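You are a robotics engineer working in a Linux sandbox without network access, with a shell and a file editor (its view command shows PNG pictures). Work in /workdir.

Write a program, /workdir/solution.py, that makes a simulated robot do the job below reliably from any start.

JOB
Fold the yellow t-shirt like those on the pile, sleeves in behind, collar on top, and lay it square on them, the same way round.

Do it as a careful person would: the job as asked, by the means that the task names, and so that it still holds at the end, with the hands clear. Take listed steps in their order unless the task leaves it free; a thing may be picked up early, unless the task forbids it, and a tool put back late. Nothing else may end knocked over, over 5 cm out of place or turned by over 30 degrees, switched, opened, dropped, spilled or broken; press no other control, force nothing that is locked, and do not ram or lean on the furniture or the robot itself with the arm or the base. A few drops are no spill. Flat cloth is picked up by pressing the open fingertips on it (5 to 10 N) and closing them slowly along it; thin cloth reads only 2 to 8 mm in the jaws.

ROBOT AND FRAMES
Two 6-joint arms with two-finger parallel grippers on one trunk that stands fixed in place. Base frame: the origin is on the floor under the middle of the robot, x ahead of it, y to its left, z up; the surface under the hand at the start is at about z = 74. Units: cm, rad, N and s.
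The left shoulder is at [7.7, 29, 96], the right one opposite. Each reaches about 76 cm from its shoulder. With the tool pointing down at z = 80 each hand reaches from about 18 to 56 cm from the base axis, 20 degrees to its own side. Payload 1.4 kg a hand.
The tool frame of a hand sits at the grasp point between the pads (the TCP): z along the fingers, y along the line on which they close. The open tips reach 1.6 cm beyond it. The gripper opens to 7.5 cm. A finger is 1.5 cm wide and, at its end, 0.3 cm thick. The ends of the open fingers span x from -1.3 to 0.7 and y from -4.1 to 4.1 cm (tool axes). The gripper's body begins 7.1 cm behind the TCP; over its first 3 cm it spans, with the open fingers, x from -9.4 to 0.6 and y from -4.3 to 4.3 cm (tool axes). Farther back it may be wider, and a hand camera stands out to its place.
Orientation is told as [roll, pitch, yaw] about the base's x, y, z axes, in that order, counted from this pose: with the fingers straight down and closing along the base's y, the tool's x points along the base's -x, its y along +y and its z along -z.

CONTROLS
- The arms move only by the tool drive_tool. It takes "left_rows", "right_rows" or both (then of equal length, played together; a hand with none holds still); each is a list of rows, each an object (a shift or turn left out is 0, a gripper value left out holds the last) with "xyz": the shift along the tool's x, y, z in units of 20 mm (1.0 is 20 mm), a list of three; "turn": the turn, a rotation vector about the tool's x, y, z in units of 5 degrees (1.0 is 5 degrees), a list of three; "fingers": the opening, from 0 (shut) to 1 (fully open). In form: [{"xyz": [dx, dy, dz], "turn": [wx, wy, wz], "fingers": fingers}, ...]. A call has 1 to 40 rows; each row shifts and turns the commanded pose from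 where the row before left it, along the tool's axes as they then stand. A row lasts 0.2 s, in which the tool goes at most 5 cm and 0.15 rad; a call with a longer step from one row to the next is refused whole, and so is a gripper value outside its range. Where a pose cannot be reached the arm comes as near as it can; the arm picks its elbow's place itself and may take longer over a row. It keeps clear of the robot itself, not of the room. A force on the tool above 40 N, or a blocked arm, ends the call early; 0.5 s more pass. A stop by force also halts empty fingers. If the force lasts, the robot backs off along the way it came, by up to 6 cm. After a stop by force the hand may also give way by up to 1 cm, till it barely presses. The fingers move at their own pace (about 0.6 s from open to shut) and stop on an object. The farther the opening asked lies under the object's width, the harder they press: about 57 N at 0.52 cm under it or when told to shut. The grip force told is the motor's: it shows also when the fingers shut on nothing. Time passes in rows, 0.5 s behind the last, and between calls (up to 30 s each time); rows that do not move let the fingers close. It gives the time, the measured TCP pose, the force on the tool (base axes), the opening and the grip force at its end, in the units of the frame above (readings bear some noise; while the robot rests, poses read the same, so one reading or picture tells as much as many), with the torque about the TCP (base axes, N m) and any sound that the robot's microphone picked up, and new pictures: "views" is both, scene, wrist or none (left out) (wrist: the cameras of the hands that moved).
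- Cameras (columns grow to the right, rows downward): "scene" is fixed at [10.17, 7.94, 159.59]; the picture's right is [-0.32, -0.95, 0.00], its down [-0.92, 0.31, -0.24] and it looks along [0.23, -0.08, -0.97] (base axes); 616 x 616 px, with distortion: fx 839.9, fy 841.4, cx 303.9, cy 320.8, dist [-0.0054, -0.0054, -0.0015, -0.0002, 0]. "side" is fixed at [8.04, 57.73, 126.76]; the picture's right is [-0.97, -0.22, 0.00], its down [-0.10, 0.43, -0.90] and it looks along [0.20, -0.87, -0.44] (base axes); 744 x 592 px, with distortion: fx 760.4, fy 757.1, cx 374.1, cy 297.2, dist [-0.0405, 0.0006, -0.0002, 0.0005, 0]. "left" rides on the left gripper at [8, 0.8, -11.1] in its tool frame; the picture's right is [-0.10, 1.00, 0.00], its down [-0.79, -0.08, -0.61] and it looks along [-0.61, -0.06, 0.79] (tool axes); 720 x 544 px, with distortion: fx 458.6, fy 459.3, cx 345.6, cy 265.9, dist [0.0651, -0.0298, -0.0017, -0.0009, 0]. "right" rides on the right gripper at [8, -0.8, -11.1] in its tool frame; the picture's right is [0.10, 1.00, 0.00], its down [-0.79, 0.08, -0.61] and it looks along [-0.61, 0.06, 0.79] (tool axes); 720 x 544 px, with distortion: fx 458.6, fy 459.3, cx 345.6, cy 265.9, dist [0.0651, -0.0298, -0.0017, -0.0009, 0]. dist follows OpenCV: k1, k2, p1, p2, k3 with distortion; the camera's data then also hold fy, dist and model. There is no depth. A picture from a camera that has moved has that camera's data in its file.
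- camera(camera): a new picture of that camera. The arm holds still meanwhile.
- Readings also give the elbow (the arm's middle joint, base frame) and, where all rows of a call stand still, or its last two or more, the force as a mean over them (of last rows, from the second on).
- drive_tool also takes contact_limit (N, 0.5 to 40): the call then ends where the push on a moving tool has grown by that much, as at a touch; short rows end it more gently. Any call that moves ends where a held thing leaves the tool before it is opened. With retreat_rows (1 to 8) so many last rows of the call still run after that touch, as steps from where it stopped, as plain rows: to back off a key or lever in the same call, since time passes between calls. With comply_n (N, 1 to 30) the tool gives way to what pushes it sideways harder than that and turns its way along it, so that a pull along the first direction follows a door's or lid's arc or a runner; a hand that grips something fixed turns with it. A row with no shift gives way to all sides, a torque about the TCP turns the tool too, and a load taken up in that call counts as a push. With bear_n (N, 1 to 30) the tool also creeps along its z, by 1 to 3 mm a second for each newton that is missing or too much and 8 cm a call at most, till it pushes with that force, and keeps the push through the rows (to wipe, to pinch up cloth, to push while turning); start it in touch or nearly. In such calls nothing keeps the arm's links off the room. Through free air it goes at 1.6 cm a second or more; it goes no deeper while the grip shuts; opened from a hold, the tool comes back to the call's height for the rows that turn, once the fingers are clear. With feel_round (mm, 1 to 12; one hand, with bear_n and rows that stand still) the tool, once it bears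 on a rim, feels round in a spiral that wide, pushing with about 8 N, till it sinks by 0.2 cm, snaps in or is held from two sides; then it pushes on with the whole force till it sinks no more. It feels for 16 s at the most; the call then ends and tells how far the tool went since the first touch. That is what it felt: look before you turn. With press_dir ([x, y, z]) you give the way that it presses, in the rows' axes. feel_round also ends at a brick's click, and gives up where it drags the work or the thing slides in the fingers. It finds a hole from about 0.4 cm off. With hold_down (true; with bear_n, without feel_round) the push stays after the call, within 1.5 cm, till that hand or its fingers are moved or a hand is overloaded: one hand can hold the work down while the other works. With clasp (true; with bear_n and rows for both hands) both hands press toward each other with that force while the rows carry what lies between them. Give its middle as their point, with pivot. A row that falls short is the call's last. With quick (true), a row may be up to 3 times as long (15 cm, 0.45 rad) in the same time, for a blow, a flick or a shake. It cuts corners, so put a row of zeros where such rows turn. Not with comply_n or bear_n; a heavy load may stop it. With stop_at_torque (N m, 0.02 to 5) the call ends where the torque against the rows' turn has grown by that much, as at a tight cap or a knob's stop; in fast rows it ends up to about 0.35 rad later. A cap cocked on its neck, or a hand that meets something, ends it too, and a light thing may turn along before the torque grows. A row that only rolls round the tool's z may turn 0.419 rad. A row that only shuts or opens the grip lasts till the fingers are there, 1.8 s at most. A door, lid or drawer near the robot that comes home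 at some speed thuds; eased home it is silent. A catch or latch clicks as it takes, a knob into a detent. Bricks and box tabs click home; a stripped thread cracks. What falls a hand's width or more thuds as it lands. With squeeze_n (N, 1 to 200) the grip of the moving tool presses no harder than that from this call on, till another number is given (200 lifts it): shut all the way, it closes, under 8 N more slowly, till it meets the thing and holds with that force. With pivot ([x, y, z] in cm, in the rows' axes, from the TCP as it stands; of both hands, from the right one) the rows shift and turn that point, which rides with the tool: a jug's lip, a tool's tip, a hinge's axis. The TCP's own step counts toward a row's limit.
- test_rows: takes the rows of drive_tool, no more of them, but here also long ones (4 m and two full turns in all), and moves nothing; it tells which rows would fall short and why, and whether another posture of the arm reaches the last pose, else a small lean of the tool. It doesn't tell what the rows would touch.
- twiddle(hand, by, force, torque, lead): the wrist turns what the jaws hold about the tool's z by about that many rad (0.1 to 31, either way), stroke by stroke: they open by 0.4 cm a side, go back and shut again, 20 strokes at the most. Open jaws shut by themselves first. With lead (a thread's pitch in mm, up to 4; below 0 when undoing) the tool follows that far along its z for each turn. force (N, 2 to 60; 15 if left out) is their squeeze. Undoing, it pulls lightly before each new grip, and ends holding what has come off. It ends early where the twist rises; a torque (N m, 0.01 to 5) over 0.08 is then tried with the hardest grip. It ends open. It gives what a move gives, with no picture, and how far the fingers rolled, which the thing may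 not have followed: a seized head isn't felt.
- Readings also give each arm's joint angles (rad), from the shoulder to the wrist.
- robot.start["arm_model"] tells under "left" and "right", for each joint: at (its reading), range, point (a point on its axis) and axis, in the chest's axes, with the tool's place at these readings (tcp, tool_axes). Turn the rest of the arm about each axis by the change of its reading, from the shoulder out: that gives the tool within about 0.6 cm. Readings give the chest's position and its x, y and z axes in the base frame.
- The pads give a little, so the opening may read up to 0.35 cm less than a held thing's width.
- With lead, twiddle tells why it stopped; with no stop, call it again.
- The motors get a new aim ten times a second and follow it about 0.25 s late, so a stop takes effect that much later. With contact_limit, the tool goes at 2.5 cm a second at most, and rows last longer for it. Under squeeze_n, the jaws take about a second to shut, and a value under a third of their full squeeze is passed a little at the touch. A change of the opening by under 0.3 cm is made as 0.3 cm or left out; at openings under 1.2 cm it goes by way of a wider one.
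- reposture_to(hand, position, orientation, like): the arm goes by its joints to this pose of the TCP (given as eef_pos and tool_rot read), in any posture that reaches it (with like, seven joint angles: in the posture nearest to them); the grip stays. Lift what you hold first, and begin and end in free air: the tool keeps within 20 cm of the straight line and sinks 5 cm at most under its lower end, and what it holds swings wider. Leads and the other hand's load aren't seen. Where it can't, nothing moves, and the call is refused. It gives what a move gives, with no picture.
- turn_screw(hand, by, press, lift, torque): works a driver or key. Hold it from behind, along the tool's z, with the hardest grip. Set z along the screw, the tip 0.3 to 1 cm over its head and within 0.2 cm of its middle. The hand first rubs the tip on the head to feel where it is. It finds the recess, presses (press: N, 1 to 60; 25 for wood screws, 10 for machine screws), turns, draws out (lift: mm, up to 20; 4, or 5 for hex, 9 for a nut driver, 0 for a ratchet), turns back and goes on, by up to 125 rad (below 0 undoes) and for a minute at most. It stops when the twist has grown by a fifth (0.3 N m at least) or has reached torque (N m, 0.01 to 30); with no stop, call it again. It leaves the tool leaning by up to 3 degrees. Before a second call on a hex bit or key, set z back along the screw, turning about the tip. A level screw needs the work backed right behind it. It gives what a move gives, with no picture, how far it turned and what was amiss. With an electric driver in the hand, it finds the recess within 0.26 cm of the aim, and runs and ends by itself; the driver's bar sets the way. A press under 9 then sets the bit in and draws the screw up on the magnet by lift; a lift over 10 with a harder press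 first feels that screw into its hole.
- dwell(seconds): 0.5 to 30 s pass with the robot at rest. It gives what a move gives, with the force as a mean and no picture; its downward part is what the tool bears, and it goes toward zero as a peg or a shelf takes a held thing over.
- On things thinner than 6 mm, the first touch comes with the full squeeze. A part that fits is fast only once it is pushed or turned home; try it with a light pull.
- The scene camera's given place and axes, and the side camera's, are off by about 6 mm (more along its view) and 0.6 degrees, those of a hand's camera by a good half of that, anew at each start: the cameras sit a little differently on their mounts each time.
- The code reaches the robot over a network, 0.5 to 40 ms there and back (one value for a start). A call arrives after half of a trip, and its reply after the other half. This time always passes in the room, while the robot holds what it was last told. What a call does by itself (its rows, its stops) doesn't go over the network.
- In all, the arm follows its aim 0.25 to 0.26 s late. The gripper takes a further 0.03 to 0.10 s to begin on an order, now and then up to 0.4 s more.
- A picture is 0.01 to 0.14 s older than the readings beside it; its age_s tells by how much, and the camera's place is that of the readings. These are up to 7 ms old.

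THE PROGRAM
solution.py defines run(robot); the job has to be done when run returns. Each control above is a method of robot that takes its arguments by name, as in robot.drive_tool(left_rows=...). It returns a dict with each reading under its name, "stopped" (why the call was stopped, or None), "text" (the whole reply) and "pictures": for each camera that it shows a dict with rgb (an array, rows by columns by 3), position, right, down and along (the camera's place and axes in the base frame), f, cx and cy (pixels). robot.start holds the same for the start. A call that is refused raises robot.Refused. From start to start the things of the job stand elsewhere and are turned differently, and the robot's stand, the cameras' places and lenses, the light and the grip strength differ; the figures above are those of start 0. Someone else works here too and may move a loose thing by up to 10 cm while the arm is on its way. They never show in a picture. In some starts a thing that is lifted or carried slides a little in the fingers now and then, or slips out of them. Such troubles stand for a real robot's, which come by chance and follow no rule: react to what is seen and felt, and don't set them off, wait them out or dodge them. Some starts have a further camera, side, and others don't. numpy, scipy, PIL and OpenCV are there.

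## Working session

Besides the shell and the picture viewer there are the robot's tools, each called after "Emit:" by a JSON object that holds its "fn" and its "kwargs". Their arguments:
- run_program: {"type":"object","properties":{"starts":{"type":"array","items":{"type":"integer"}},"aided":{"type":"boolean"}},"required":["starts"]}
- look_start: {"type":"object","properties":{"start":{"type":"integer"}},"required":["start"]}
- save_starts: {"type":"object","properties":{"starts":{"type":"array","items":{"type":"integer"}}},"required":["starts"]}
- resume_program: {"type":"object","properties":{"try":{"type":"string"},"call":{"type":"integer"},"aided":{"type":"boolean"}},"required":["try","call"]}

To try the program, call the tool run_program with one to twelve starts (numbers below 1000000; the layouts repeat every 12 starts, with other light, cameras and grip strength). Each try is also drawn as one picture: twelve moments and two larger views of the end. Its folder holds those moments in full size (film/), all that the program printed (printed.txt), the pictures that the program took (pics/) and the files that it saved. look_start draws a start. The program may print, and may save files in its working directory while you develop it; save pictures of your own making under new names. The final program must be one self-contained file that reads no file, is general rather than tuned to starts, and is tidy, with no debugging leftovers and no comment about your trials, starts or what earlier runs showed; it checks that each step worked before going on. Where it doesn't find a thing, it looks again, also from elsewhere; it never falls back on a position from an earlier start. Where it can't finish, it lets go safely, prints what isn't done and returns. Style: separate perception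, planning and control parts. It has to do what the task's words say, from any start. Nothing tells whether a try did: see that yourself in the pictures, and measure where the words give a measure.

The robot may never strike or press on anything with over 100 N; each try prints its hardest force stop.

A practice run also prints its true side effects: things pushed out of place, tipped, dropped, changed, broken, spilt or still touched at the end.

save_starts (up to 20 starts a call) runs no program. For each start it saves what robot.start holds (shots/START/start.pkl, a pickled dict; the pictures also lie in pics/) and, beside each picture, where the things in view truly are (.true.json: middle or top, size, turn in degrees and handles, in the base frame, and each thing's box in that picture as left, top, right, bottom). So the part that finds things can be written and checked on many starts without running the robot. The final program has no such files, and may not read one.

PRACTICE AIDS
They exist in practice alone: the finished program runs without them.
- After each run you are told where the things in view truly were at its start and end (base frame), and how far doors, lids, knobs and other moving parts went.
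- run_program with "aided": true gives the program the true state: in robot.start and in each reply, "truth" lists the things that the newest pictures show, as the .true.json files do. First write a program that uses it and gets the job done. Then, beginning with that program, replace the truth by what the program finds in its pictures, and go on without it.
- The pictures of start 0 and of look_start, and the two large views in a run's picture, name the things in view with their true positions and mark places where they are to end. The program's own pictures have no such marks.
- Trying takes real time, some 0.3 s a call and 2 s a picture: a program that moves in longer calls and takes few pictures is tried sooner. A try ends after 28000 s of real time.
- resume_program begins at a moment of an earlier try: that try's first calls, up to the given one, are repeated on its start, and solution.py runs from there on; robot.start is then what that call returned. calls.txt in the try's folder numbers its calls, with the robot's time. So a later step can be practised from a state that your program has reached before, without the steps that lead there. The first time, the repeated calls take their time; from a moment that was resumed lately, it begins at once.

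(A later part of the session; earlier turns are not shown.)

View /workdir/v/a.jpg

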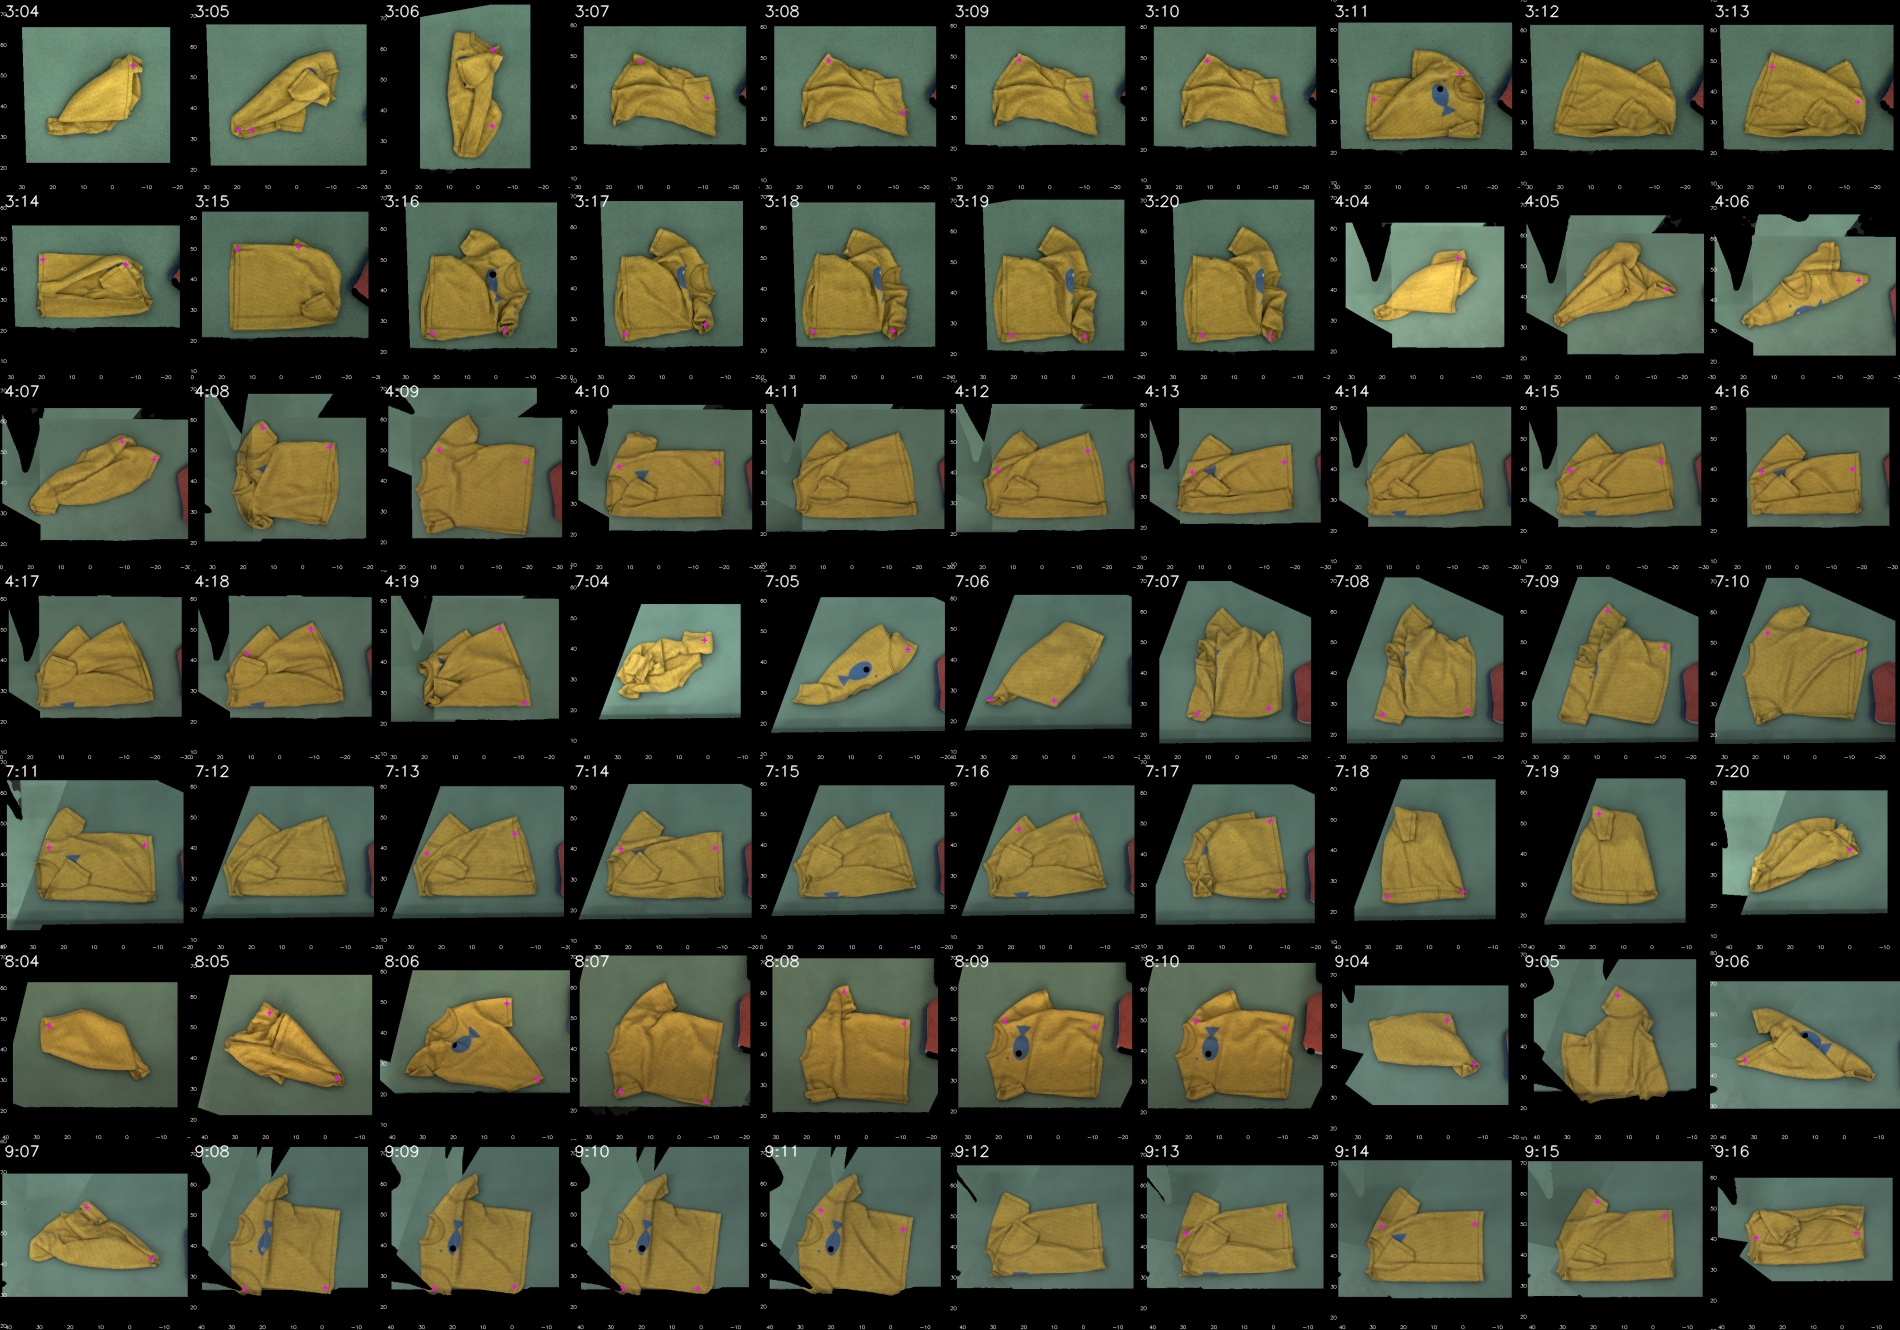

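```bash
cd /workdir; wc -l src/*; ls runs | tail -20; cat src/h_job.py
```

```text
  249 src/a_geometry.py
  182 src/b_cameras.py
  126 src/c1_scene.py
  113 src/c2_shirt.py
   69 src/c3_pile.py
  223 src/d_motion.py
  286 src/e_tasks.py
  121 src/f_control.py
  207 src/g_skills.py
  211 src/h_job.py
 1787 total
050_start2
050_start3
050_start4
050_start5
050_start6
050_start7
050_start8
050_start9
051_start0
051_start1
051_start10
051_start11
051_start2
051_start3
051_start4
051_start5
051_start6
051_start7
051_start8
051_start9


# ======================================================================================
# The job
# ======================================================================================

class Job:
    """Each step looks at the shirt, checks the step before it, acts, and returns the step that comes next."""

    MAX_STEPS = 40
    STRIP_WIDTH = 17.4

    def __init__(self, robot):
        self.start = robot.start
        self.start = start_of(robot)  # DEV
        models = {hand: ArmModel(self.start, hand) for hand in HANDS}
        self.room = Room()
        planner = MotionPlanner(models, self.room)
        self.arms = Arms(robot, planner, Calibration(models))
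        self.eyes = Eyes(self.arms, self.room)
        self.hands = Hands(self.arms, self.eyes)
        self.grasps, self.sites, self.recogniser = Grasps(planner), Sites(planner), Recogniser()
        self.lane = None         # of the last lay by one tip
        self.tip_lays = 0        # so many of these in a row
        self.face_up = False     # known from the last lay, whether or not the print shows
        self.expected = None     # how the last step was to leave the shirt

    def run(self):
        step, misses = self.get_bearings, 0
        step = restore(self) or step  # DEV
        for _ in range(self.MAX_STEPS):
            if checkpoint(self, step): return True  # DEV
            try:
                step, misses = step(), 0
            except Trouble as trouble:
                log("  TROUBLE", trouble)  # DEV
                misses = misses + 1 if isinstance(trouble, Missed) else 0
                if not 0 < misses < 3:
                    self.let_go()
                    step = self.spread if self.room.pile else self.get_bearings
            if step is None:
                return True
        return False

    def let_go(self):
        """After trouble: cloth that still hangs from a hand is laid on the table."""
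        self.tip_lays, self.face_up = 0, False
        hanging = [hand for hand in self.hands.held if self.arms.opening(hand) > Hands.EMPTY
                   and self.arms.tip(hand)[2] > TABLE_Z + 10]
        try:
            self.hands.release([hand for hand in HANDS if hand not in hanging[:1]])
            if hanging:
                self.eyes.park([OTHER[hanging[0]]])
                self.lay_by_one_tip()
        except Trouble:
            self.hands.release()

    def get_bearings(self):
        views = [View(name, picture) for name, picture in self.start["pictures"].items()]
        for view in views:
            self.room.add(view)
        self.room.update()
        views = self.eyes.calibrate(self.eyes.survey(2.0).centre) + self.eyes.scan_table()
        self.find_pile(find_patch(views, RED, 5.0, self.room.heights < TABLE_Z + Room.WALL))
        return self.spread

    def find_pile(self, near):
        if near is None:
            raise Trouble("the pile is not in sight")
        self.room.pile = pile_in(self.eyes.survey_stack(RED, near))
        self.room.update()
        log("  PILE", show(self.room.pile))  # DEV

    # Spreading the shirt out, and the first side's fold

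    def spread(self):
        top = self.eyes.survey(0.6 if self.lane else 2.0)
        layout = self.recogniser.layout(top)
        log("  LAYOUT", show(layout), top.print_at, self.face_up)  # DEV
        if layout.misfit < 1.0:
            grasp = self.grasps.flap_line(top, layout)
            if grasp.cost < AWKWARD:
                return self.lay_by_flap_line(top, grasp)
        if layout.misfit < 1.3:
            grasp = self.grasps.side_corners(top, layout)
            if grasp.cost < AWKWARD:
                self.lay_by_both_hands(top, grasp, BY_CORNERS, 8)
                return self.spread
        if self.tip_lays >= 2:
            grasp = self.grasps.ends(top, self.lane.axis)
            if grasp.cost < AWKWARD and grasp.gap > 39:
                self.lay_by_both_hands(top, grasp, BY_BOTH_ENDS, 50 - grasp.gap)
                return self.spread
        hand_costs = {hand: self.sites.lane(BY_ONE_TIP, [hand], 0)[1] for hand in HANDS}
        self.hands.take(top, self.grasps.tip(top, self.lane.origin if self.tip_lays else top.centre, hand_costs))
        self.lay_by_one_tip()
        return self.spread

    def lay_by_one_tip(self):
        """The point that hung lowest comes to lie at the lane's far end; it is mostly a corner."""
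        self.lane, self.hands.gap = self.sites.lane(BY_ONE_TIP, self.hands.held, 0)[0], 0.0
        log("  LAY one tip", show(self.lane))  # DEV
        self.hands.lay(BY_ONE_TIP, self.lane)
        self.tip_lays, self.face_up = self.tip_lays + 1, False

    def lay_by_both_hands(self, top, grasp, lay, slack):
        lane = self.sites.lane(lay, HANDS, grasp.gap + slack / 2, grasp.collar)[0]
        log("  LAY", {id(BY_CORNERS): "corners", id(BY_BOTH_ENDS): "ends", id(BY_FLAP_LINE): "flap"}[id(lay)], show(lane), grasp.collar)  # DEV
        self.hands.take(top, grasp)
        self.hands.lay(lay, lane, slack)
        self.tip_lays, self.face_up = 0, False
        return lane

    def lay_by_flap_line(self, top, grasp):
        """Turns the shirt over; the side beyond the hands falls in on top of it."""
        was_face_up = self.face_up or top.print_at is not None
        lane = self.lay_by_both_hands(top, grasp, BY_FLAP_LINE, 6)
        self.face_up = not was_face_up
        if self.face_up:
            return self.spread
        self.expected = Layout(lane.to_table((5.0, 0.8 * grasp.collar)), lane.turn + grasp.collar * np.pi / 2,
                               np.array([(grasp.collar * np.pi / 2, FLAP_LINE)]))
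        return self.fold_second_side

    # Folding

    def fold_second_side(self):
        top = self.eyes.survey()
        layout = self.expected.fitted(top)
        log("  ONE FLAP", show(layout), top.print_at)  # DEV
        angle, line = layout.folds[0]
        if layout.misfit > 0.9 or abs(math.cos(angle)) > 0.15 or abs(line - FLAP_LINE) > 1.8 or top.print_at is not None:
            raise Trouble("the first side is not folded in neatly")
        side = -np.sign(math.sin(angle))
        grasp = self.grasps.free_side(top, layout, side)
        self.hands.take(top, grasp)
        lean = 1.0 * side * left_of(layout.axis)
        self.hands.move({hand: [Goal(tip, yaw=self.hands.held[hand] + grasp.frame.turn, lean=lean) for tip in way]
                         for hand, way in side_fold_ways(top, layout, grasp, side, self.STRIP_WIDTH).items()}, 2.5)
        self.hands.release()
        self.expected = layout
        return self.fold_in_half

    def fold_in_half(self):
        top = self.eyes.survey(1.0)
        strip = Packet.around(top, self.expected.turn)
        log("  STRIP", show(strip))  # DEV
        if np.abs(strip.size - [37.5, self.STRIP_WIDTH]).max() > 3.0 or strip.filled < 0.8:
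            raise Trouble("the sides are not folded in neatly")
        site, least = self.sites.halving_site(strip)
        if abs(wrap(strip.turn - site.turn)) > 0.3 or length(strip.origin - site.origin) > 6 \
                or self.sites.halving_cost(strip, strip.size) > least + 3:
            return self.draw_strip(top, strip, site)
        grasp = self.grasps.end_corners(top, strip, 2.3, 3.0, height=0.8)
        lane, pull = Frame(grasp.frame.origin, strip.turn + np.pi), self.sites.room_behind(strip, strip.size)[0]
        hem = np.mean([edge_at(top, strip.to_table((-strip.size[0] / 2, side * 6.0)), lane.axis) for side in (1, -1)], 0)
        self.hands.take(top, grasp)
        lane = Frame(lane.to_table((-pull, 0)), grasp.frame.turn)
        log("  HALVE", show(lane), round(pull, 1))  # DEV
        self.hands.follow(lane, ((pull, 1.8), (0, 1.8))[:2 * (pull > 1)] + halving_path(length(hem - grasp.frame.origin) - 1.5))
        self.hands.release()
        self.expected = lane
        return self.lay_on_pile

    def draw_strip(self, top, strip, site):
        """Draws the strip by both its ends to the site, or as far toward it as the wrists allow."""
        def toward(part):
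            return Frame(strip.origin + part * (site.origin - strip.origin), strip.turn + part * wrap(site.turn - strip.turn))

        for part in (1.0, 0.75, 0.5):
            grasp = self.grasps.strip_ends(top, strip, toward(part))
            if grasp.cost < AWKWARD:
                break
        log("  DRAW", show(site), part)  # DEV
        self.hands.take(top, grasp)
        middle, twist = strip.to_local(grasp.frame.origin), grasp.frame.turn - strip.turn
        self.hands.carry([(Frame(frame.to_table(middle), frame.turn + twist), 0, 2.0)
                          for frame in map(toward, np.linspace(0, part, 6))], 2.0)
        self.hands.release()
        self.expected = toward(part)
        return self.fold_in_half

    def lay_on_pile(self):
        self.find_pile(self.room.pile.origin)
        top = self.eyes.survey(1.5)
        packet, pile = Packet.around(top, self.expected.turn), self.room.pile
        log("  PACKET", show(packet), None if top.print_at is None else packet.to_local(top.print_at))  # DEV
        if np.abs(packet.size - pile.size).max() > 3.5 or packet.filled < 0.75 or top.print_at is None:
            raise Trouble("the shirt is not folded neatly")
        grasp = self.grasps.end_corners(top, packet, 2.5, 4.0, height=0.8)
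        self.hands.take(top, grasp, least=0.3)
        held = packet.to_local(grasp.frame.origin)
        drop, level = held[0] + packet.size[0] / 2 + 1.3, pile.height + 1.0
        lane = Frame(pile.to_table(held - [drop - 1.0, 0]), pile.turn + wrap(grasp.frame.turn - packet.turn))
        self.hands.follow(grasp.frame, raising_path(drop, level + 4))
        self.hands.follow(lane, [(0.5, drop + level + 4)])
        self.hands.follow(lane, lowering_path(drop, level), 2.0)
        self.hands.release()
        return self.inspect

    def inspect(self):
        pile = self.room.pile
        top = self.eyes.survey_stack(YELLOW, pile.origin)
        packet = Packet.around(top, pile.turn)
        log("  FINAL", show(packet), pile.to_local(packet.origin), np.degrees(wrap(packet.turn - pile.turn)).round(1))  # DEV
        self.eyes.park()


def run(robot):
    if not Job(robot).run():
        print("The shirt is not folded and laid on the pile.")
```

```bash
cd /workdir; cat src/e_tasks.py src/g_skills.py
```

```text
# ======================================================================================
# Planning: where to take the shirt
# ======================================================================================

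FLAP_LINE = 8.6      # the shirt's sides are folded in this far from its middle
AWKWARD = 4.0        # pinches that cost more are not tried


def tip_pinch(top, toward):
    """A pinch of the cloth's farthest point that way."""
    tip = top.outline[(top.outline @ toward).argmax()]
    outward = unit(tip - top.points[length(top.points - tip) < 3.5].mean(0))
    return Pinch(tip - 3.2 * outward, outward, 4.2, 1.0, strictness=3.0)


def edge_at(top, point, outward):
    """Where a line through point leaves the cloth."""
    line = point + np.arange(-5, 5, 0.1)[:, None] * outward
    inside = top.grid.sample(top.depth, line) > 0
    return line[np.flatnonzero(inside)[-1]] if inside.any() else point


def edge_pinch(top, frame, point, outward, bite, **options):
    """A pinch of the edge near point; point and outward are given in that frame."""
    outward = frame.to_table(outward) - frame.origin
    return Pinch(edge_at(top, frame.to_table(point), outward) - bite * outward, outward, bite + 1.3, **options)


def corner_pinch(top, layout, corner, inward, bite=2.2):
    """A pinch of that corner of a shirt that may be folded over."""
    expected = layout.place(corner)
    outward = unit(layout.place(corner + 0.5 * inward) - layout.place(corner + 1.5 * inward))
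    away = length(top.outline - expected)
    near = away < max(5.0, away.min() + 1)
    tip = top.outline[near][(top.outline[near] @ outward - 0.15 * away[near]).argmax()]
    return Pinch(tip - bite * outward, outward, bite + 1.3, strictness=3.0)


@dataclass
class Grasp:
    """Pinches (hand: Pinch) that are made together; collar is +1 where it lies to the hands' left, -1 to their right."""
    pinches: dict
    collar: float = 1.0
    cost: float = 0.0

    @property
    def gap(self):
        return length(self.pinches["left"].place - self.pinches["right"].place) if len(self.pinches) > 1 else 0.0

    @property
    def frame(self):
        """From between the hands, headed so that the left one is on the left."""
        places = [self.pinches[hand].place for hand in HANDS if hand in self.pinches]
        return Frame(np.mean(places, 0), wrap(heading(places[0] - places[-1]) - np.pi / 2))


class Grasps:
    """Chooses pinches and the hands that make them."""

    def __init__(self, planner):
        self.planner = planner

    def rated(self, pinches, collar=1.0, square_up=False):
        """With square_up the hands will turn till they are side by side."""
        grasp = Grasp(pinches, collar)
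        if square_up:
            grasp.pinches = {hand: replace(pinch, twist=-wrap(grasp.frame.turn)) for hand, pinch in pinches.items()}
        grasp.cost = self.planner.pinch_axes(grasp.pinches)[1]
        return grasp

    def either_way(self, first, second, square_up=False):
        """Second is the pinch nearer to the collar."""
        return cheapest([self.rated({"left": second, "right": first}, 1.0, square_up),
                         self.rated({"left": first, "right": second}, -1.0, square_up)])

    def tip(self, top, away_from, hand_costs):
        """One hand at a point of the bundle that lies far from that place."""
        pinches = [tip_pinch(top, toward) for toward in direction(np.radians(np.arange(0, 360, 30)))]
        pinches.sort(key=lambda pinch: -length(pinch.place - away_from))
        options = []
        for pinch in pinches:
            for hand in HANDS:
                options.append(self.rated({hand: pinch}))
                options[-1].cost += hand_costs[hand] + 0.5 * (length(pinches[0].place - away_from) - length(pinch.place - away_from))
            if cheapest(options).cost < 2.0 + min(hand_costs.values()):
                break
        return cheapest(options)

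    def ends(self, top, axis):
        return self.either_way(tip_pinch(top, -axis), tip_pinch(top, axis), square_up=True)

    def side_corners(self, top, layout):
        """A corner of the hem and the cuff on its side: hung by these, the shirt opens."""
        return cheapest([self.either_way(corner_pinch(top, layout, Shirt.HEM * mirror, unit([1, -1]) * mirror),
                                         corner_pinch(top, layout, Shirt.CUFF * mirror, unit([-0.16, -1]) * mirror), True)
                         for mirror in np.array([(1, 1), (1, -1)])
                         if layout.exposed(Shirt.HEM * mirror) and layout.exposed(Shirt.CUFF * mirror)])

    def flap_line(self, top, layout):
        """The hem and a shoulder of the flat shirt, where its side is to fold; that side is ahead of the hands."""
        options = []
        for side in (1, -1):
            hem, shoulder = np.array([(Shirt.HEM[0], side * (FLAP_LINE + 1.3)), (15.6, side * (FLAP_LINE + 1.3))])
            if layout.flat_at(hem) and layout.flat_at(shoulder):
                pinches = edge_pinch(top, layout, hem, (-1, 0), 2.5), edge_pinch(top, layout, shoulder, (1, 0), 2.5)
                options.append(self.rated(dict(zip(HANDS, pinches[::side])), -side, square_up=True))
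        return cheapest(options)

    def free_side(self, top, layout, side):
        """The side's edge at the hem and at the cuff."""
        return self.either_way(edge_pinch(top, layout, (-17.0, 14.0 * side), (0, side), 2.0),
                               edge_pinch(top, layout, (4.5, 20.0 * side), (0, side), 2.0))

    def strip_ends(self, top, strip, goal):
        """The middles of the hem and the collar, by which the strip is drawn to goal."""
        options = []
        for collar in (1, -1):
            pinches = {}
            for hand in HANDS:
                end = collar * SIDE[hand]
                pinch = edge_pinch(top, strip, (end * strip.size[0] / 2, 0), (end, 0), 2.5)
                bearings = self.planner.arms[hand].bearing([pinch.place, goal.to_table(strip.to_local(pinch.place))])
                pinches[hand] = replace(pinch, twist=wrap(goal.turn - strip.turn) + bearings[0] - bearings[1])
            options.append(self.rated(pinches, collar))
        return cheapest(options)

    def end_corners(self, top, packet, inset, bite, **options):
        """Both corners of the end where the collar is."""
        return self.either_way(*(edge_pinch(top, packet, (packet.size[0] / 2 - 1.5, side * (packet.size[1] / 2 - inset)),
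                                            (1, 0), bite, **options) for side in (1, -1)))


def cheapest(options):
    return min(options, key=lambda option: option.cost, default=Grasp({}, cost=np.inf))


# ======================================================================================
# Planning: where to lay the shirt
# ======================================================================================

@dataclass
class Lay:
    """A way to lay hanging cloth down along a lane, drawing it toward the lane's origin."""
    path: tuple          # of the hands: so far ahead, so high
    cover: tuple         # two opposite corners of where the cloth comes to lie, with its collar to the left
    next_pinches: tuple  # the two that follow: so far ahead, so far left, and the heading along which they close
    turns: tuple = tuple(range(-60, 61, 10))


BY_ONE_TIP = Lay(((44, 46), (3, 4), (0, 1.5)), ((-3, -10), (42, 10)), ((-1, 0, 0), (39, 0, 0)), tuple(range(-90, 91, 10)))
BY_BOTH_ENDS = Lay(((29, 36), (32, 35), (3, 4), (0, 1.2)), ((-3, -26), (28, 26)), ((24, -12, -0.6), (24, 12, 0.6)))
BY_CORNERS = Lay(((35, 44), (38, 43), (3, 4), (0, 1.2)), ((2, -17), (35, 26)), ((21, -14, 1.57), (21, 20, 1.57)))
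BY_FLAP_LINE = Lay(((31, 37), (33, 32), (6, 3.5), (0, 2.0)), ((-5, -20), (29, 21)), ((19, -16, 0), (25, 6, 0)))


class Sites:
    """Finds places where the shirt lies on bare table and the hands reach what they take next."""

    RADII = np.arange(12.0, 92.0, 2.0)
    CLOSINGS = np.radians(np.arange(0, 180, 15))
    HEIGHTS = np.arange(1.0, 50.0, 4.0)
    NEAREST = 24.5       # low hands have to stay this far ahead of the robot

    def __init__(self, planner):
        self.planner, self.room = planner, planner.room
        arm = planner.arms["left"]
        places = arm.base[:2] + self.RADII[:, None] * [1, 0]

        def least(tips, axes, cost, reserve=2.5):
            return (cost + 5 * planner.strain("left", *arm.solve(tips[..., None, :], axes), reserve)).min(-1)

        self.pinch_costs = np.array([least(above(places, 0.5), *planner.pinch_postures("left", Pinch(places[0], outward, 0)))
                                     for outward in direction(self.CLOSINGS)])
        leans = np.radians(np.arange(-30, 95, 5))
        axes = tool_axes(0 * leans, leans[:, None] * [1, 0])
        self.carry_costs = np.array([least(above(places, height), axes, 0.15 * leans ** 2, 1.5) for height in self.HEIGHTS])

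    def reach_cost(self, hand, places, height=0.5, closing=None):
        """The cost of having a hand there, or of a pinch there that closes along that heading."""
        arm = self.planner.arms[hand]
        if closing is None:
            table, row = self.carry_costs, np.full(places.shape[:-1], np.abs(self.HEIGHTS - height).argmin())
        else:
            table, row = self.pinch_costs, np.round((closing - arm.bearing(places)) / self.CLOSINGS[1]) % len(self.CLOSINGS)
        column = np.interp(arm.distance(places), self.RADII, np.arange(len(self.RADII)))
        return ndimage.map_coordinates(table, [row, column], order=1) + 2 * np.maximum(self.NEAREST - places[..., 0], 0)

    def pair_cost(self, frames, pinches):
        """The cost of two pinches (so far ahead, so far left, closing) in each of the frames."""
        pinches = np.asarray(pinches, float)
        places, closings = frames.to_table(pinches), frames.turn + pinches[:, 2]
        left, right = (self.reach_cost(hand, places, closing=closings) for hand in HANDS)
        line = places[:, 0] - places[:, 1]
        crowding = 3 * np.maximum(np.abs(unit(line)[:, 0]) - length(line) / 50 + 0.1, 0)
        return np.where(line[:, 1] > 0, left[:, 0] + right[:, 1], left[:, 1] + right[:, 0]) + crowding

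    def cover_cost(self, frames, corners):
        """The cost of covering a rectangle in each of the frames."""
        points = frames.to_table(np.stack(np.meshgrid(*np.linspace(*corners, 6).T), -1).reshape(-1, 2))
        off_pile = (np.abs(self.room.pile.to_local(points)) - self.room.pile.size / 2).max(-1)
        return (0.05 * np.maximum(2.0 - self.room.clearance(points), 0) ** 2 + 0.5 * np.maximum(3.0 - off_pile, 0) ** 2).sum(-1)

    @staticmethod
    def frames(grid, turns):
        origins = grid.points().reshape(-1, 1, 2)
        return Frame(np.tile(origins, (len(turns), 1, 1)), np.repeat(np.radians(turns), len(origins))[:, None])

    def lane(self, lay, hands, gap, collar=1.0):
        """The best lane for that lay, and its cost."""
        lanes = self.frames(Grid((24, -30), (52, 50), 2.0), lay.turns)
        cost = (self.cover_cost(lanes, np.array(lay.cover) * [1, collar])
                + self.pair_cost(lanes, np.array(lay.next_pinches) * [1, collar, collar]) + 0.3 * lanes.turn[:, 0] ** 2)
        for hand in hands:
            for ahead, height in lay.path[1::2] + lay.path[:1]:
                cost += self.reach_cost(hand, lanes.to_table([(ahead, SIDE[hand] * gap / 2)])[:, 0], height)
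        best = cost.argmin()
        return Frame(lanes.origin[best, 0], lanes.turn[best, 0]), cost[best]

    def room_behind(self, frames, size):
        """How far a strip can be drawn toward the robot by its shoulders."""
        shoulders = frames.to_table((size / 2 - [4.0, 2.4]) * np.array([(1, 1), (1, -1)]))
        return np.clip((shoulders[..., 0].min(-1, keepdims=True) - self.NEAREST) / np.abs(np.cos(frames.turn)), 0, 14)

    def halving_cost(self, frame, size):
        """The cost of pinching a strip's shoulders there, and the packet's corners after the fold."""
        drawn = Frame(frame.origin + self.room_behind(frame, size) * frame.axis, frame.turn)
        return sum(self.planner.pinch_axes({
            hand: Pinch(site.to_table((size / 2 - [4.0, 2.4]) * [end, -SIDE[hand]]), end * site.axis, 4.8) for hand in HANDS})[1]
            for site, end in ((frame, 1), (drawn, -1)))

    def halving_site(self, strip):
        """Where the strip is best folded in half, with its collar toward the robot; and the cost."""
        frames = self.frames(Grid((38, -20), (58, 40), 1.5), range(140, 221, 10))
        pull = self.room_behind(frames, strip.size)[..., None]
        drawn = Frame(frames.origin + pull * frames.axis, frames.turn)
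        along, across = strip.size / 2 - [1.5, 2.4]
        cost = (self.cover_cost(frames, (-strip.size / 2 - 1, strip.size / 2 + 1)) + 0.05 * pull[:, 0, 0]
                + self.pair_cost(frames, [(along, across, 0), (along, -across, 0)])
                + self.pair_cost(drawn, [(-along, across, 0), (-along, -across, 0)]))
        sites = [(Frame(frames.origin[i, 0], frames.turn[i, 0]), cost[i]) for i in cost.argsort()[:16:2]]
        sites = [(site, rough, self.halving_cost(site, strip.size)) for site, rough in sites]
        site, _, exact = min(sites, key=lambda entry: entry[1] + entry[2])
        return site, exact


# ======================================================================================
# Planning: the folds
# ======================================================================================

def arc(start, end, rise, end_height):
    """Points (ahead, left, height) on a half ellipse from start to end."""
    angles = np.linspace(0, np.pi, 7)[1:]
    parts = (1 - np.cos(angles)) / 2
    return np.c_[start + parts[:, None] * (end - start), 1 + (end_height - 1) * parts + rise * np.sin(angles)]


def side_fold_ways(top, layout, grasp, side, width):
    """For each hand, the points (on the table, height) that fold the free side in and leave a strip that wide."""
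    cloth, ways = layout.to_local(top.points), {}
    for hand, pinch in grasp.pinches.items():
        at_cuff = SIDE[hand] == grasp.collar
        start = layout.to_local(pinch.place)
        folded_edge = np.percentile(side * cloth[np.abs(cloth[:, 0] - (7 if at_cuff else -15)) < 3, 1], 0.5)
        end = np.array([start[0], side * (2 * (folded_edge + width) - (0.0 if at_cuff else 1.5)) - start[1]])
        way = arc(start, end, 7.0, 2.2) if at_cuff else arc(start, end, 2.8, 1.6)
        ways[hand] = above(layout.to_table(way), way[:, 2])
    return ways


def halving_path(span):
    """Takes the shoulders over to the hem, so far ahead."""
    return (2, 5), (7, 11), (span / 2 - 1, 14.5), (span - 8, 11), (span - 2, 6), (span, 3)


def raising_path(drop, height):
    """Stands a packet up on its fold, so far behind the hands, and lifts the fold to that height."""
    return [(1 - drop * (1 - math.cos(angle)), 1 + drop * math.sin(angle)) for angle in (0.35, 0.75, 1.15, 1.57)] \
        + [(-drop, drop + height)]


def lowering_path(drop, height):
    """Sets a hanging packet's fold down at that height, and lays the packet forward."""
    return [(1, drop + height - 0.5)] + [(drop * math.cos(angle), height + 0.5 + (drop - 1) * math.sin(angle))
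                                         for angle in (1.2, 0.85)] + [(0.88 * drop, height + 7), (drop, height + 2.2)]


# ======================================================================================
# Control: looking
# ======================================================================================

class Eyes:
    """Moves the cameras to where they can see, and hands their views to perception."""

    AREA = Grid((8, -62), (92, 76), 0.15)
    STEEP = (0.0, -0.3, 0.0)
    FILL_POSTURES = (STEEP, (1.2, -0.1, 0.25), (-1.2, -0.1, -0.25), STEEP)
    SCAN = (((36, -36), (-0.5, -0.2, 0)), ((58, -12), (0, 0, 0)), ((36, 38), (0.5, -0.2, 0)), ((58, 24), (0, 0, 0)))
    CALIBRATION_POSTURES = ((-1.4, 0.0, 0.3, 42), (-0.7, 0.5, -0.3, 28), (0.0, -0.2, 0.0, 42),
                            (0.7, 0.5, 0.3, 28), (1.4, 0.0, -0.3, 42))

    def __init__(self, arms, room):
        self.arms, self.room, self.planner = arms, room, arms.planner

    def rise(self, hand):
        tip = self.arms.told[hand][0]
        return Goal(np.r_[tip[:2], max(tip[2], TABLE_Z + TRAVEL)], fingers=1.0)

    def park(self, hands=HANDS):
        """Takes hands aside, out of the scene camera's and each other's way."""
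        goals = {hand: Goal(np.array([28.0, 44 * SIDE[hand], TABLE_Z + 26]), yaw=-0.6 * SIDE[hand]) for hand in hands}
        goals = {hand: [self.rise(hand), goal] for hand, goal in goals.items()
                 if length(goal.tip - self.arms.told[hand][0]) > 2}
        if goals:
            self.arms.move(goals)

    def look(self, hand, target, distance=40.0, posture=STEEP):
        self.park([OTHER[hand]])
        goal = self.planner.viewpoint(hand, target, distance, posture, self.arms.told[OTHER[hand]])
        self.arms.move({hand: [self.rise(hand), goal]})
        self.arms.settle([hand])
        return self.arms.view(hand)

    def nearer_hand(self, point):
        return min(HANDS, key=lambda hand: self.planner.arms[hand].distance(point))

    def look_around(self, targets):
        """Views of targets (place, height, distance, posture) that can be had; they add to the map of the room."""
        views = []
        for place, height, distance, posture in targets:
            try:
                views.append(self.look(self.nearer_hand(place), above(place, height), distance, posture))
            except Trouble:
                log("  skipped a view")  # DEV
                continue
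            self.room.add(views[-1])
        self.room.update()
        return views

    def scan_table(self):
        return self.look_around((place, 0, 48, posture) for place, posture in self.SCAN)

    def survey(self, height=0.6):
        """The whole shirt from above."""
        self.park()
        top = TopView(self.AREA, height).add(self.arms.view("scene"))
        if self.AREA.area(top.shirt_mask()) < 20:
            for view in self.scan_table():
                top.add(view)
        for posture in self.FILL_POSTURES:
            spots = top.blind_spots()
            if not spots:
                break
            view = self.look(self.nearer_hand(spots[0]), above(spots[0], 0), posture=posture)
            shift, agreement = top.offset(view, spots[0], 14, 3.0)
            log("  fill", spots[0], shift, round(agreement, 2))  # DEV
            if agreement > 0.2:
                view.position = view.position + np.r_[shift, 0]
            top.add(view)
        top.finish()
        dump(self.arms, top)  # DEV
        return top

    def survey_stack(self, colour, near):
        """The top shirt of the pile from above."""
        views = self.look_around((near, 5, 48, posture) for posture in self.FILL_POSTURES[:3])
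        if not views:
            raise Trouble("there is no view of the pile")
        top = top_of_stack(views, colour, near)
        for posture in self.FILL_POSTURES[:2]:
            for view in self.look_around((spot, top.height, 42, posture) for spot in top.blind_spots()[:1]):
                top.add(view).finish()
        dump(self.arms, top)  # DEV
        return top

    def calibrate(self, centre):
        """Views the shirt from many sides, to learn the cameras' and the joints' errors and the table's extent."""
        self.park()
        views = [self.arms.view("scene")]
        for hand in HANDS:
            for *posture, distance in self.CALIBRATION_POSTURES:
                try:
                    views.append(self.look(hand, above(centre, 2), distance, posture))
                except Trouble:
                    log("  skipped a view")  # DEV
                    continue
        used = self.arms.calibration.fit(views, centre)
        log("  used", "".join(name[0] for name in used), {k: np.r_[np.degrees(e[:6]), e[6:9]] if len(e) > 6 else np.r_[np.degrees(e[:3]), e[3:]] for k, e in self.arms.calibration.errors.items()})  # DEV
        self.arms.recalibrate()
        self.room.seen[:] = False
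        for view in views:
            self.room.add(view)
        self.room.update()
        return views


# ======================================================================================
# Control: handling cloth
# ======================================================================================

class Hands:
    """Takes, carries and lays cloth."""

    HOVER = 4.5
    EMPTY = 0.06         # jaws that read less hold nothing

    def __init__(self, arms, eyes):
        self.arms, self.eyes, self.planner = arms, eyes, arms.planner
        self.held = {}       # for each hand that holds cloth, its yaw against the heading of the lane
        self.gap = 0.0       # between the hands

    def aim(self, top, pinches):
        """Brings the hands over their pinches; returns what close views add to each place."""
        axes, cost = self.planner.pinch_axes(pinches)
        log("  pinch", {h: (p.place, np.degrees(wrap(yaw_and_lean(axes[h])[0] - heading(p.outward) + np.pi / 2) % np.pi + np.pi / 2).round() % 180 - 90, np.degrees(yaw_and_lean(axes[h])[1]).round()) for h, p in pinches.items()}, round(cost, 2))  # DEV
        mark([p.place for p in pinches.values()])  # DEV
        self.eyes.park([hand for hand in HANDS if hand not in pinches])
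        self.arms.move({hand: [self.eyes.rise(hand), Goal(above(pinch.middle, TRAVEL), fingers=1.0),
                               Goal(above(pinch.middle, pinch.height + self.HOVER), axes[hand])]
                        for hand, pinch in pinches.items()})
        self.arms.settle(pinches)
        corrections = {}
        for hand, pinch in pinches.items():
            shift, agreement = top.offset(self.arms.view(hand), pinch.place, 8, 2.5)
            log("  close", hand, shift, round(agreement, 2))  # DEV
            corrections[hand] = -shift * np.clip(4 * agreement - 0.8, 0, 0.9)
        return corrections

    def take(self, top, grasp, least=EMPTY, press=6.0):
        """Presses the open fingertips on the cloth and closes them along it."""
        if not grasp.pinches:
            raise Trouble("no hold on the shirt is within reach")
        pinches, sweeps, shifts = grasp.pinches, {}, {}
        corrections = self.aim(top, pinches)
        for hand, pinch in pinches.items():
            closing = unit(self.arms.told[hand][1][:2, 1])
            sweeps[hand] = -closing * np.sign(closing @ pinch.outward) * pinch.opening / 2
            shifts[hand] = np.r_[pinch.place - sweeps[hand] + corrections[hand] - self.arms.tip(hand)[:2], -2.0]
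        self.arms.shift(shifts, speed=0.8, fingers={hand: pinch.opening / JAW for hand, pinch in pinches.items()})
        for hand, pinch in pinches.items():
            tip, axes = self.arms.told[hand]
            wait = [(tip, axes, None)] * math.ceil(4 + (tip[2] - TABLE_Z) / 0.32)
            shut = [(tip + np.r_[sweeps[hand], 0] * part, axes, pinch.opening / JAW * (1 - part))
                    for part in np.linspace(0.2, 1, 5)]
            self.arms.play({hand: wait + shut}, bear_n=press, press_dir=(axes.T @ -UP).tolist())
            self.held[hand] = yaw_and_lean(axes)[0] - grasp.frame.turn
        self.gap = grasp.gap
        log("  HELD", [self.arms.opening(hand) for hand in pinches], round(self.gap, 1))  # DEV
        if min(self.arms.opening(hand) for hand in pinches) < least:
            self.release()
            raise Missed("a pinch took no hold")

    def move(self, goals, speed):
        self.arms.move(goals, speed)
        if min(self.arms.opening(hand) for hand in self.held) < self.EMPTY:
            raise Trouble("the shirt slipped out of the fingers")

    def carry(self, stations, speed=2.5):
        """Goes through stations (lane, so far ahead, so high), with the hands side by side across each lane."""
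        def goal(hand, lane, ahead, height):
            return Goal(above(lane.to_table((ahead, SIDE[hand] * self.gap / 2)), height),
                        yaw=self.held[hand] + lane.turn if len(self.held) > 1 else None)
        self.move({hand: [goal(hand, *station) for station in stations] for hand in self.held}, speed)

    def follow(self, lane, path, speed=2.5):
        self.carry([(lane, *point) for point in path], speed)

    def stretch(self, widest):
        """Draws the hands apart till the cloth holds them back, then gives a little."""
        while True:
            line = self.arms.told["left"][0] - self.arms.told["right"][0]
            if length(line) > widest or length(line) - length(self.arms.tip("left") - self.arms.tip("right")) > 0.9:
                break
            self.arms.shift({hand: 0.6 * SIDE[hand] * unit(line) for hand in HANDS})
        log("  GAP", round(self.gap, 1), round(length(line), 1))  # DEV
        self.gap = length(line) - 1.2

    def lay(self, lay, lane, slack=0.0):
        """Lifts the held cloth clear, pulls it taut by up to slack, lays it along the lane and lets go."""
        self.arms.shift({hand: 5 * UP for hand in self.held})
        self.follow(lane, lay.path[:1], 3.5)
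        if len(self.held) > 1:
            self.stretch(self.gap + slack)
        self.follow(lane, lay.path[1:], 3.0)
        self.release()

    def release(self, hands=HANDS):
        hands = [hand for hand in hands if self.held.pop(hand, None) is not None]
        if hands:
            openings = {hand: max(2.5, self.arms.opening(hand)) / JAW for hand in hands}
            self.arms.shift({hand: np.zeros(3) for hand in hands}, fingers=openings)
            self.arms.shift({hand: 5 * UP for hand in hands}, speed=1.5)
```

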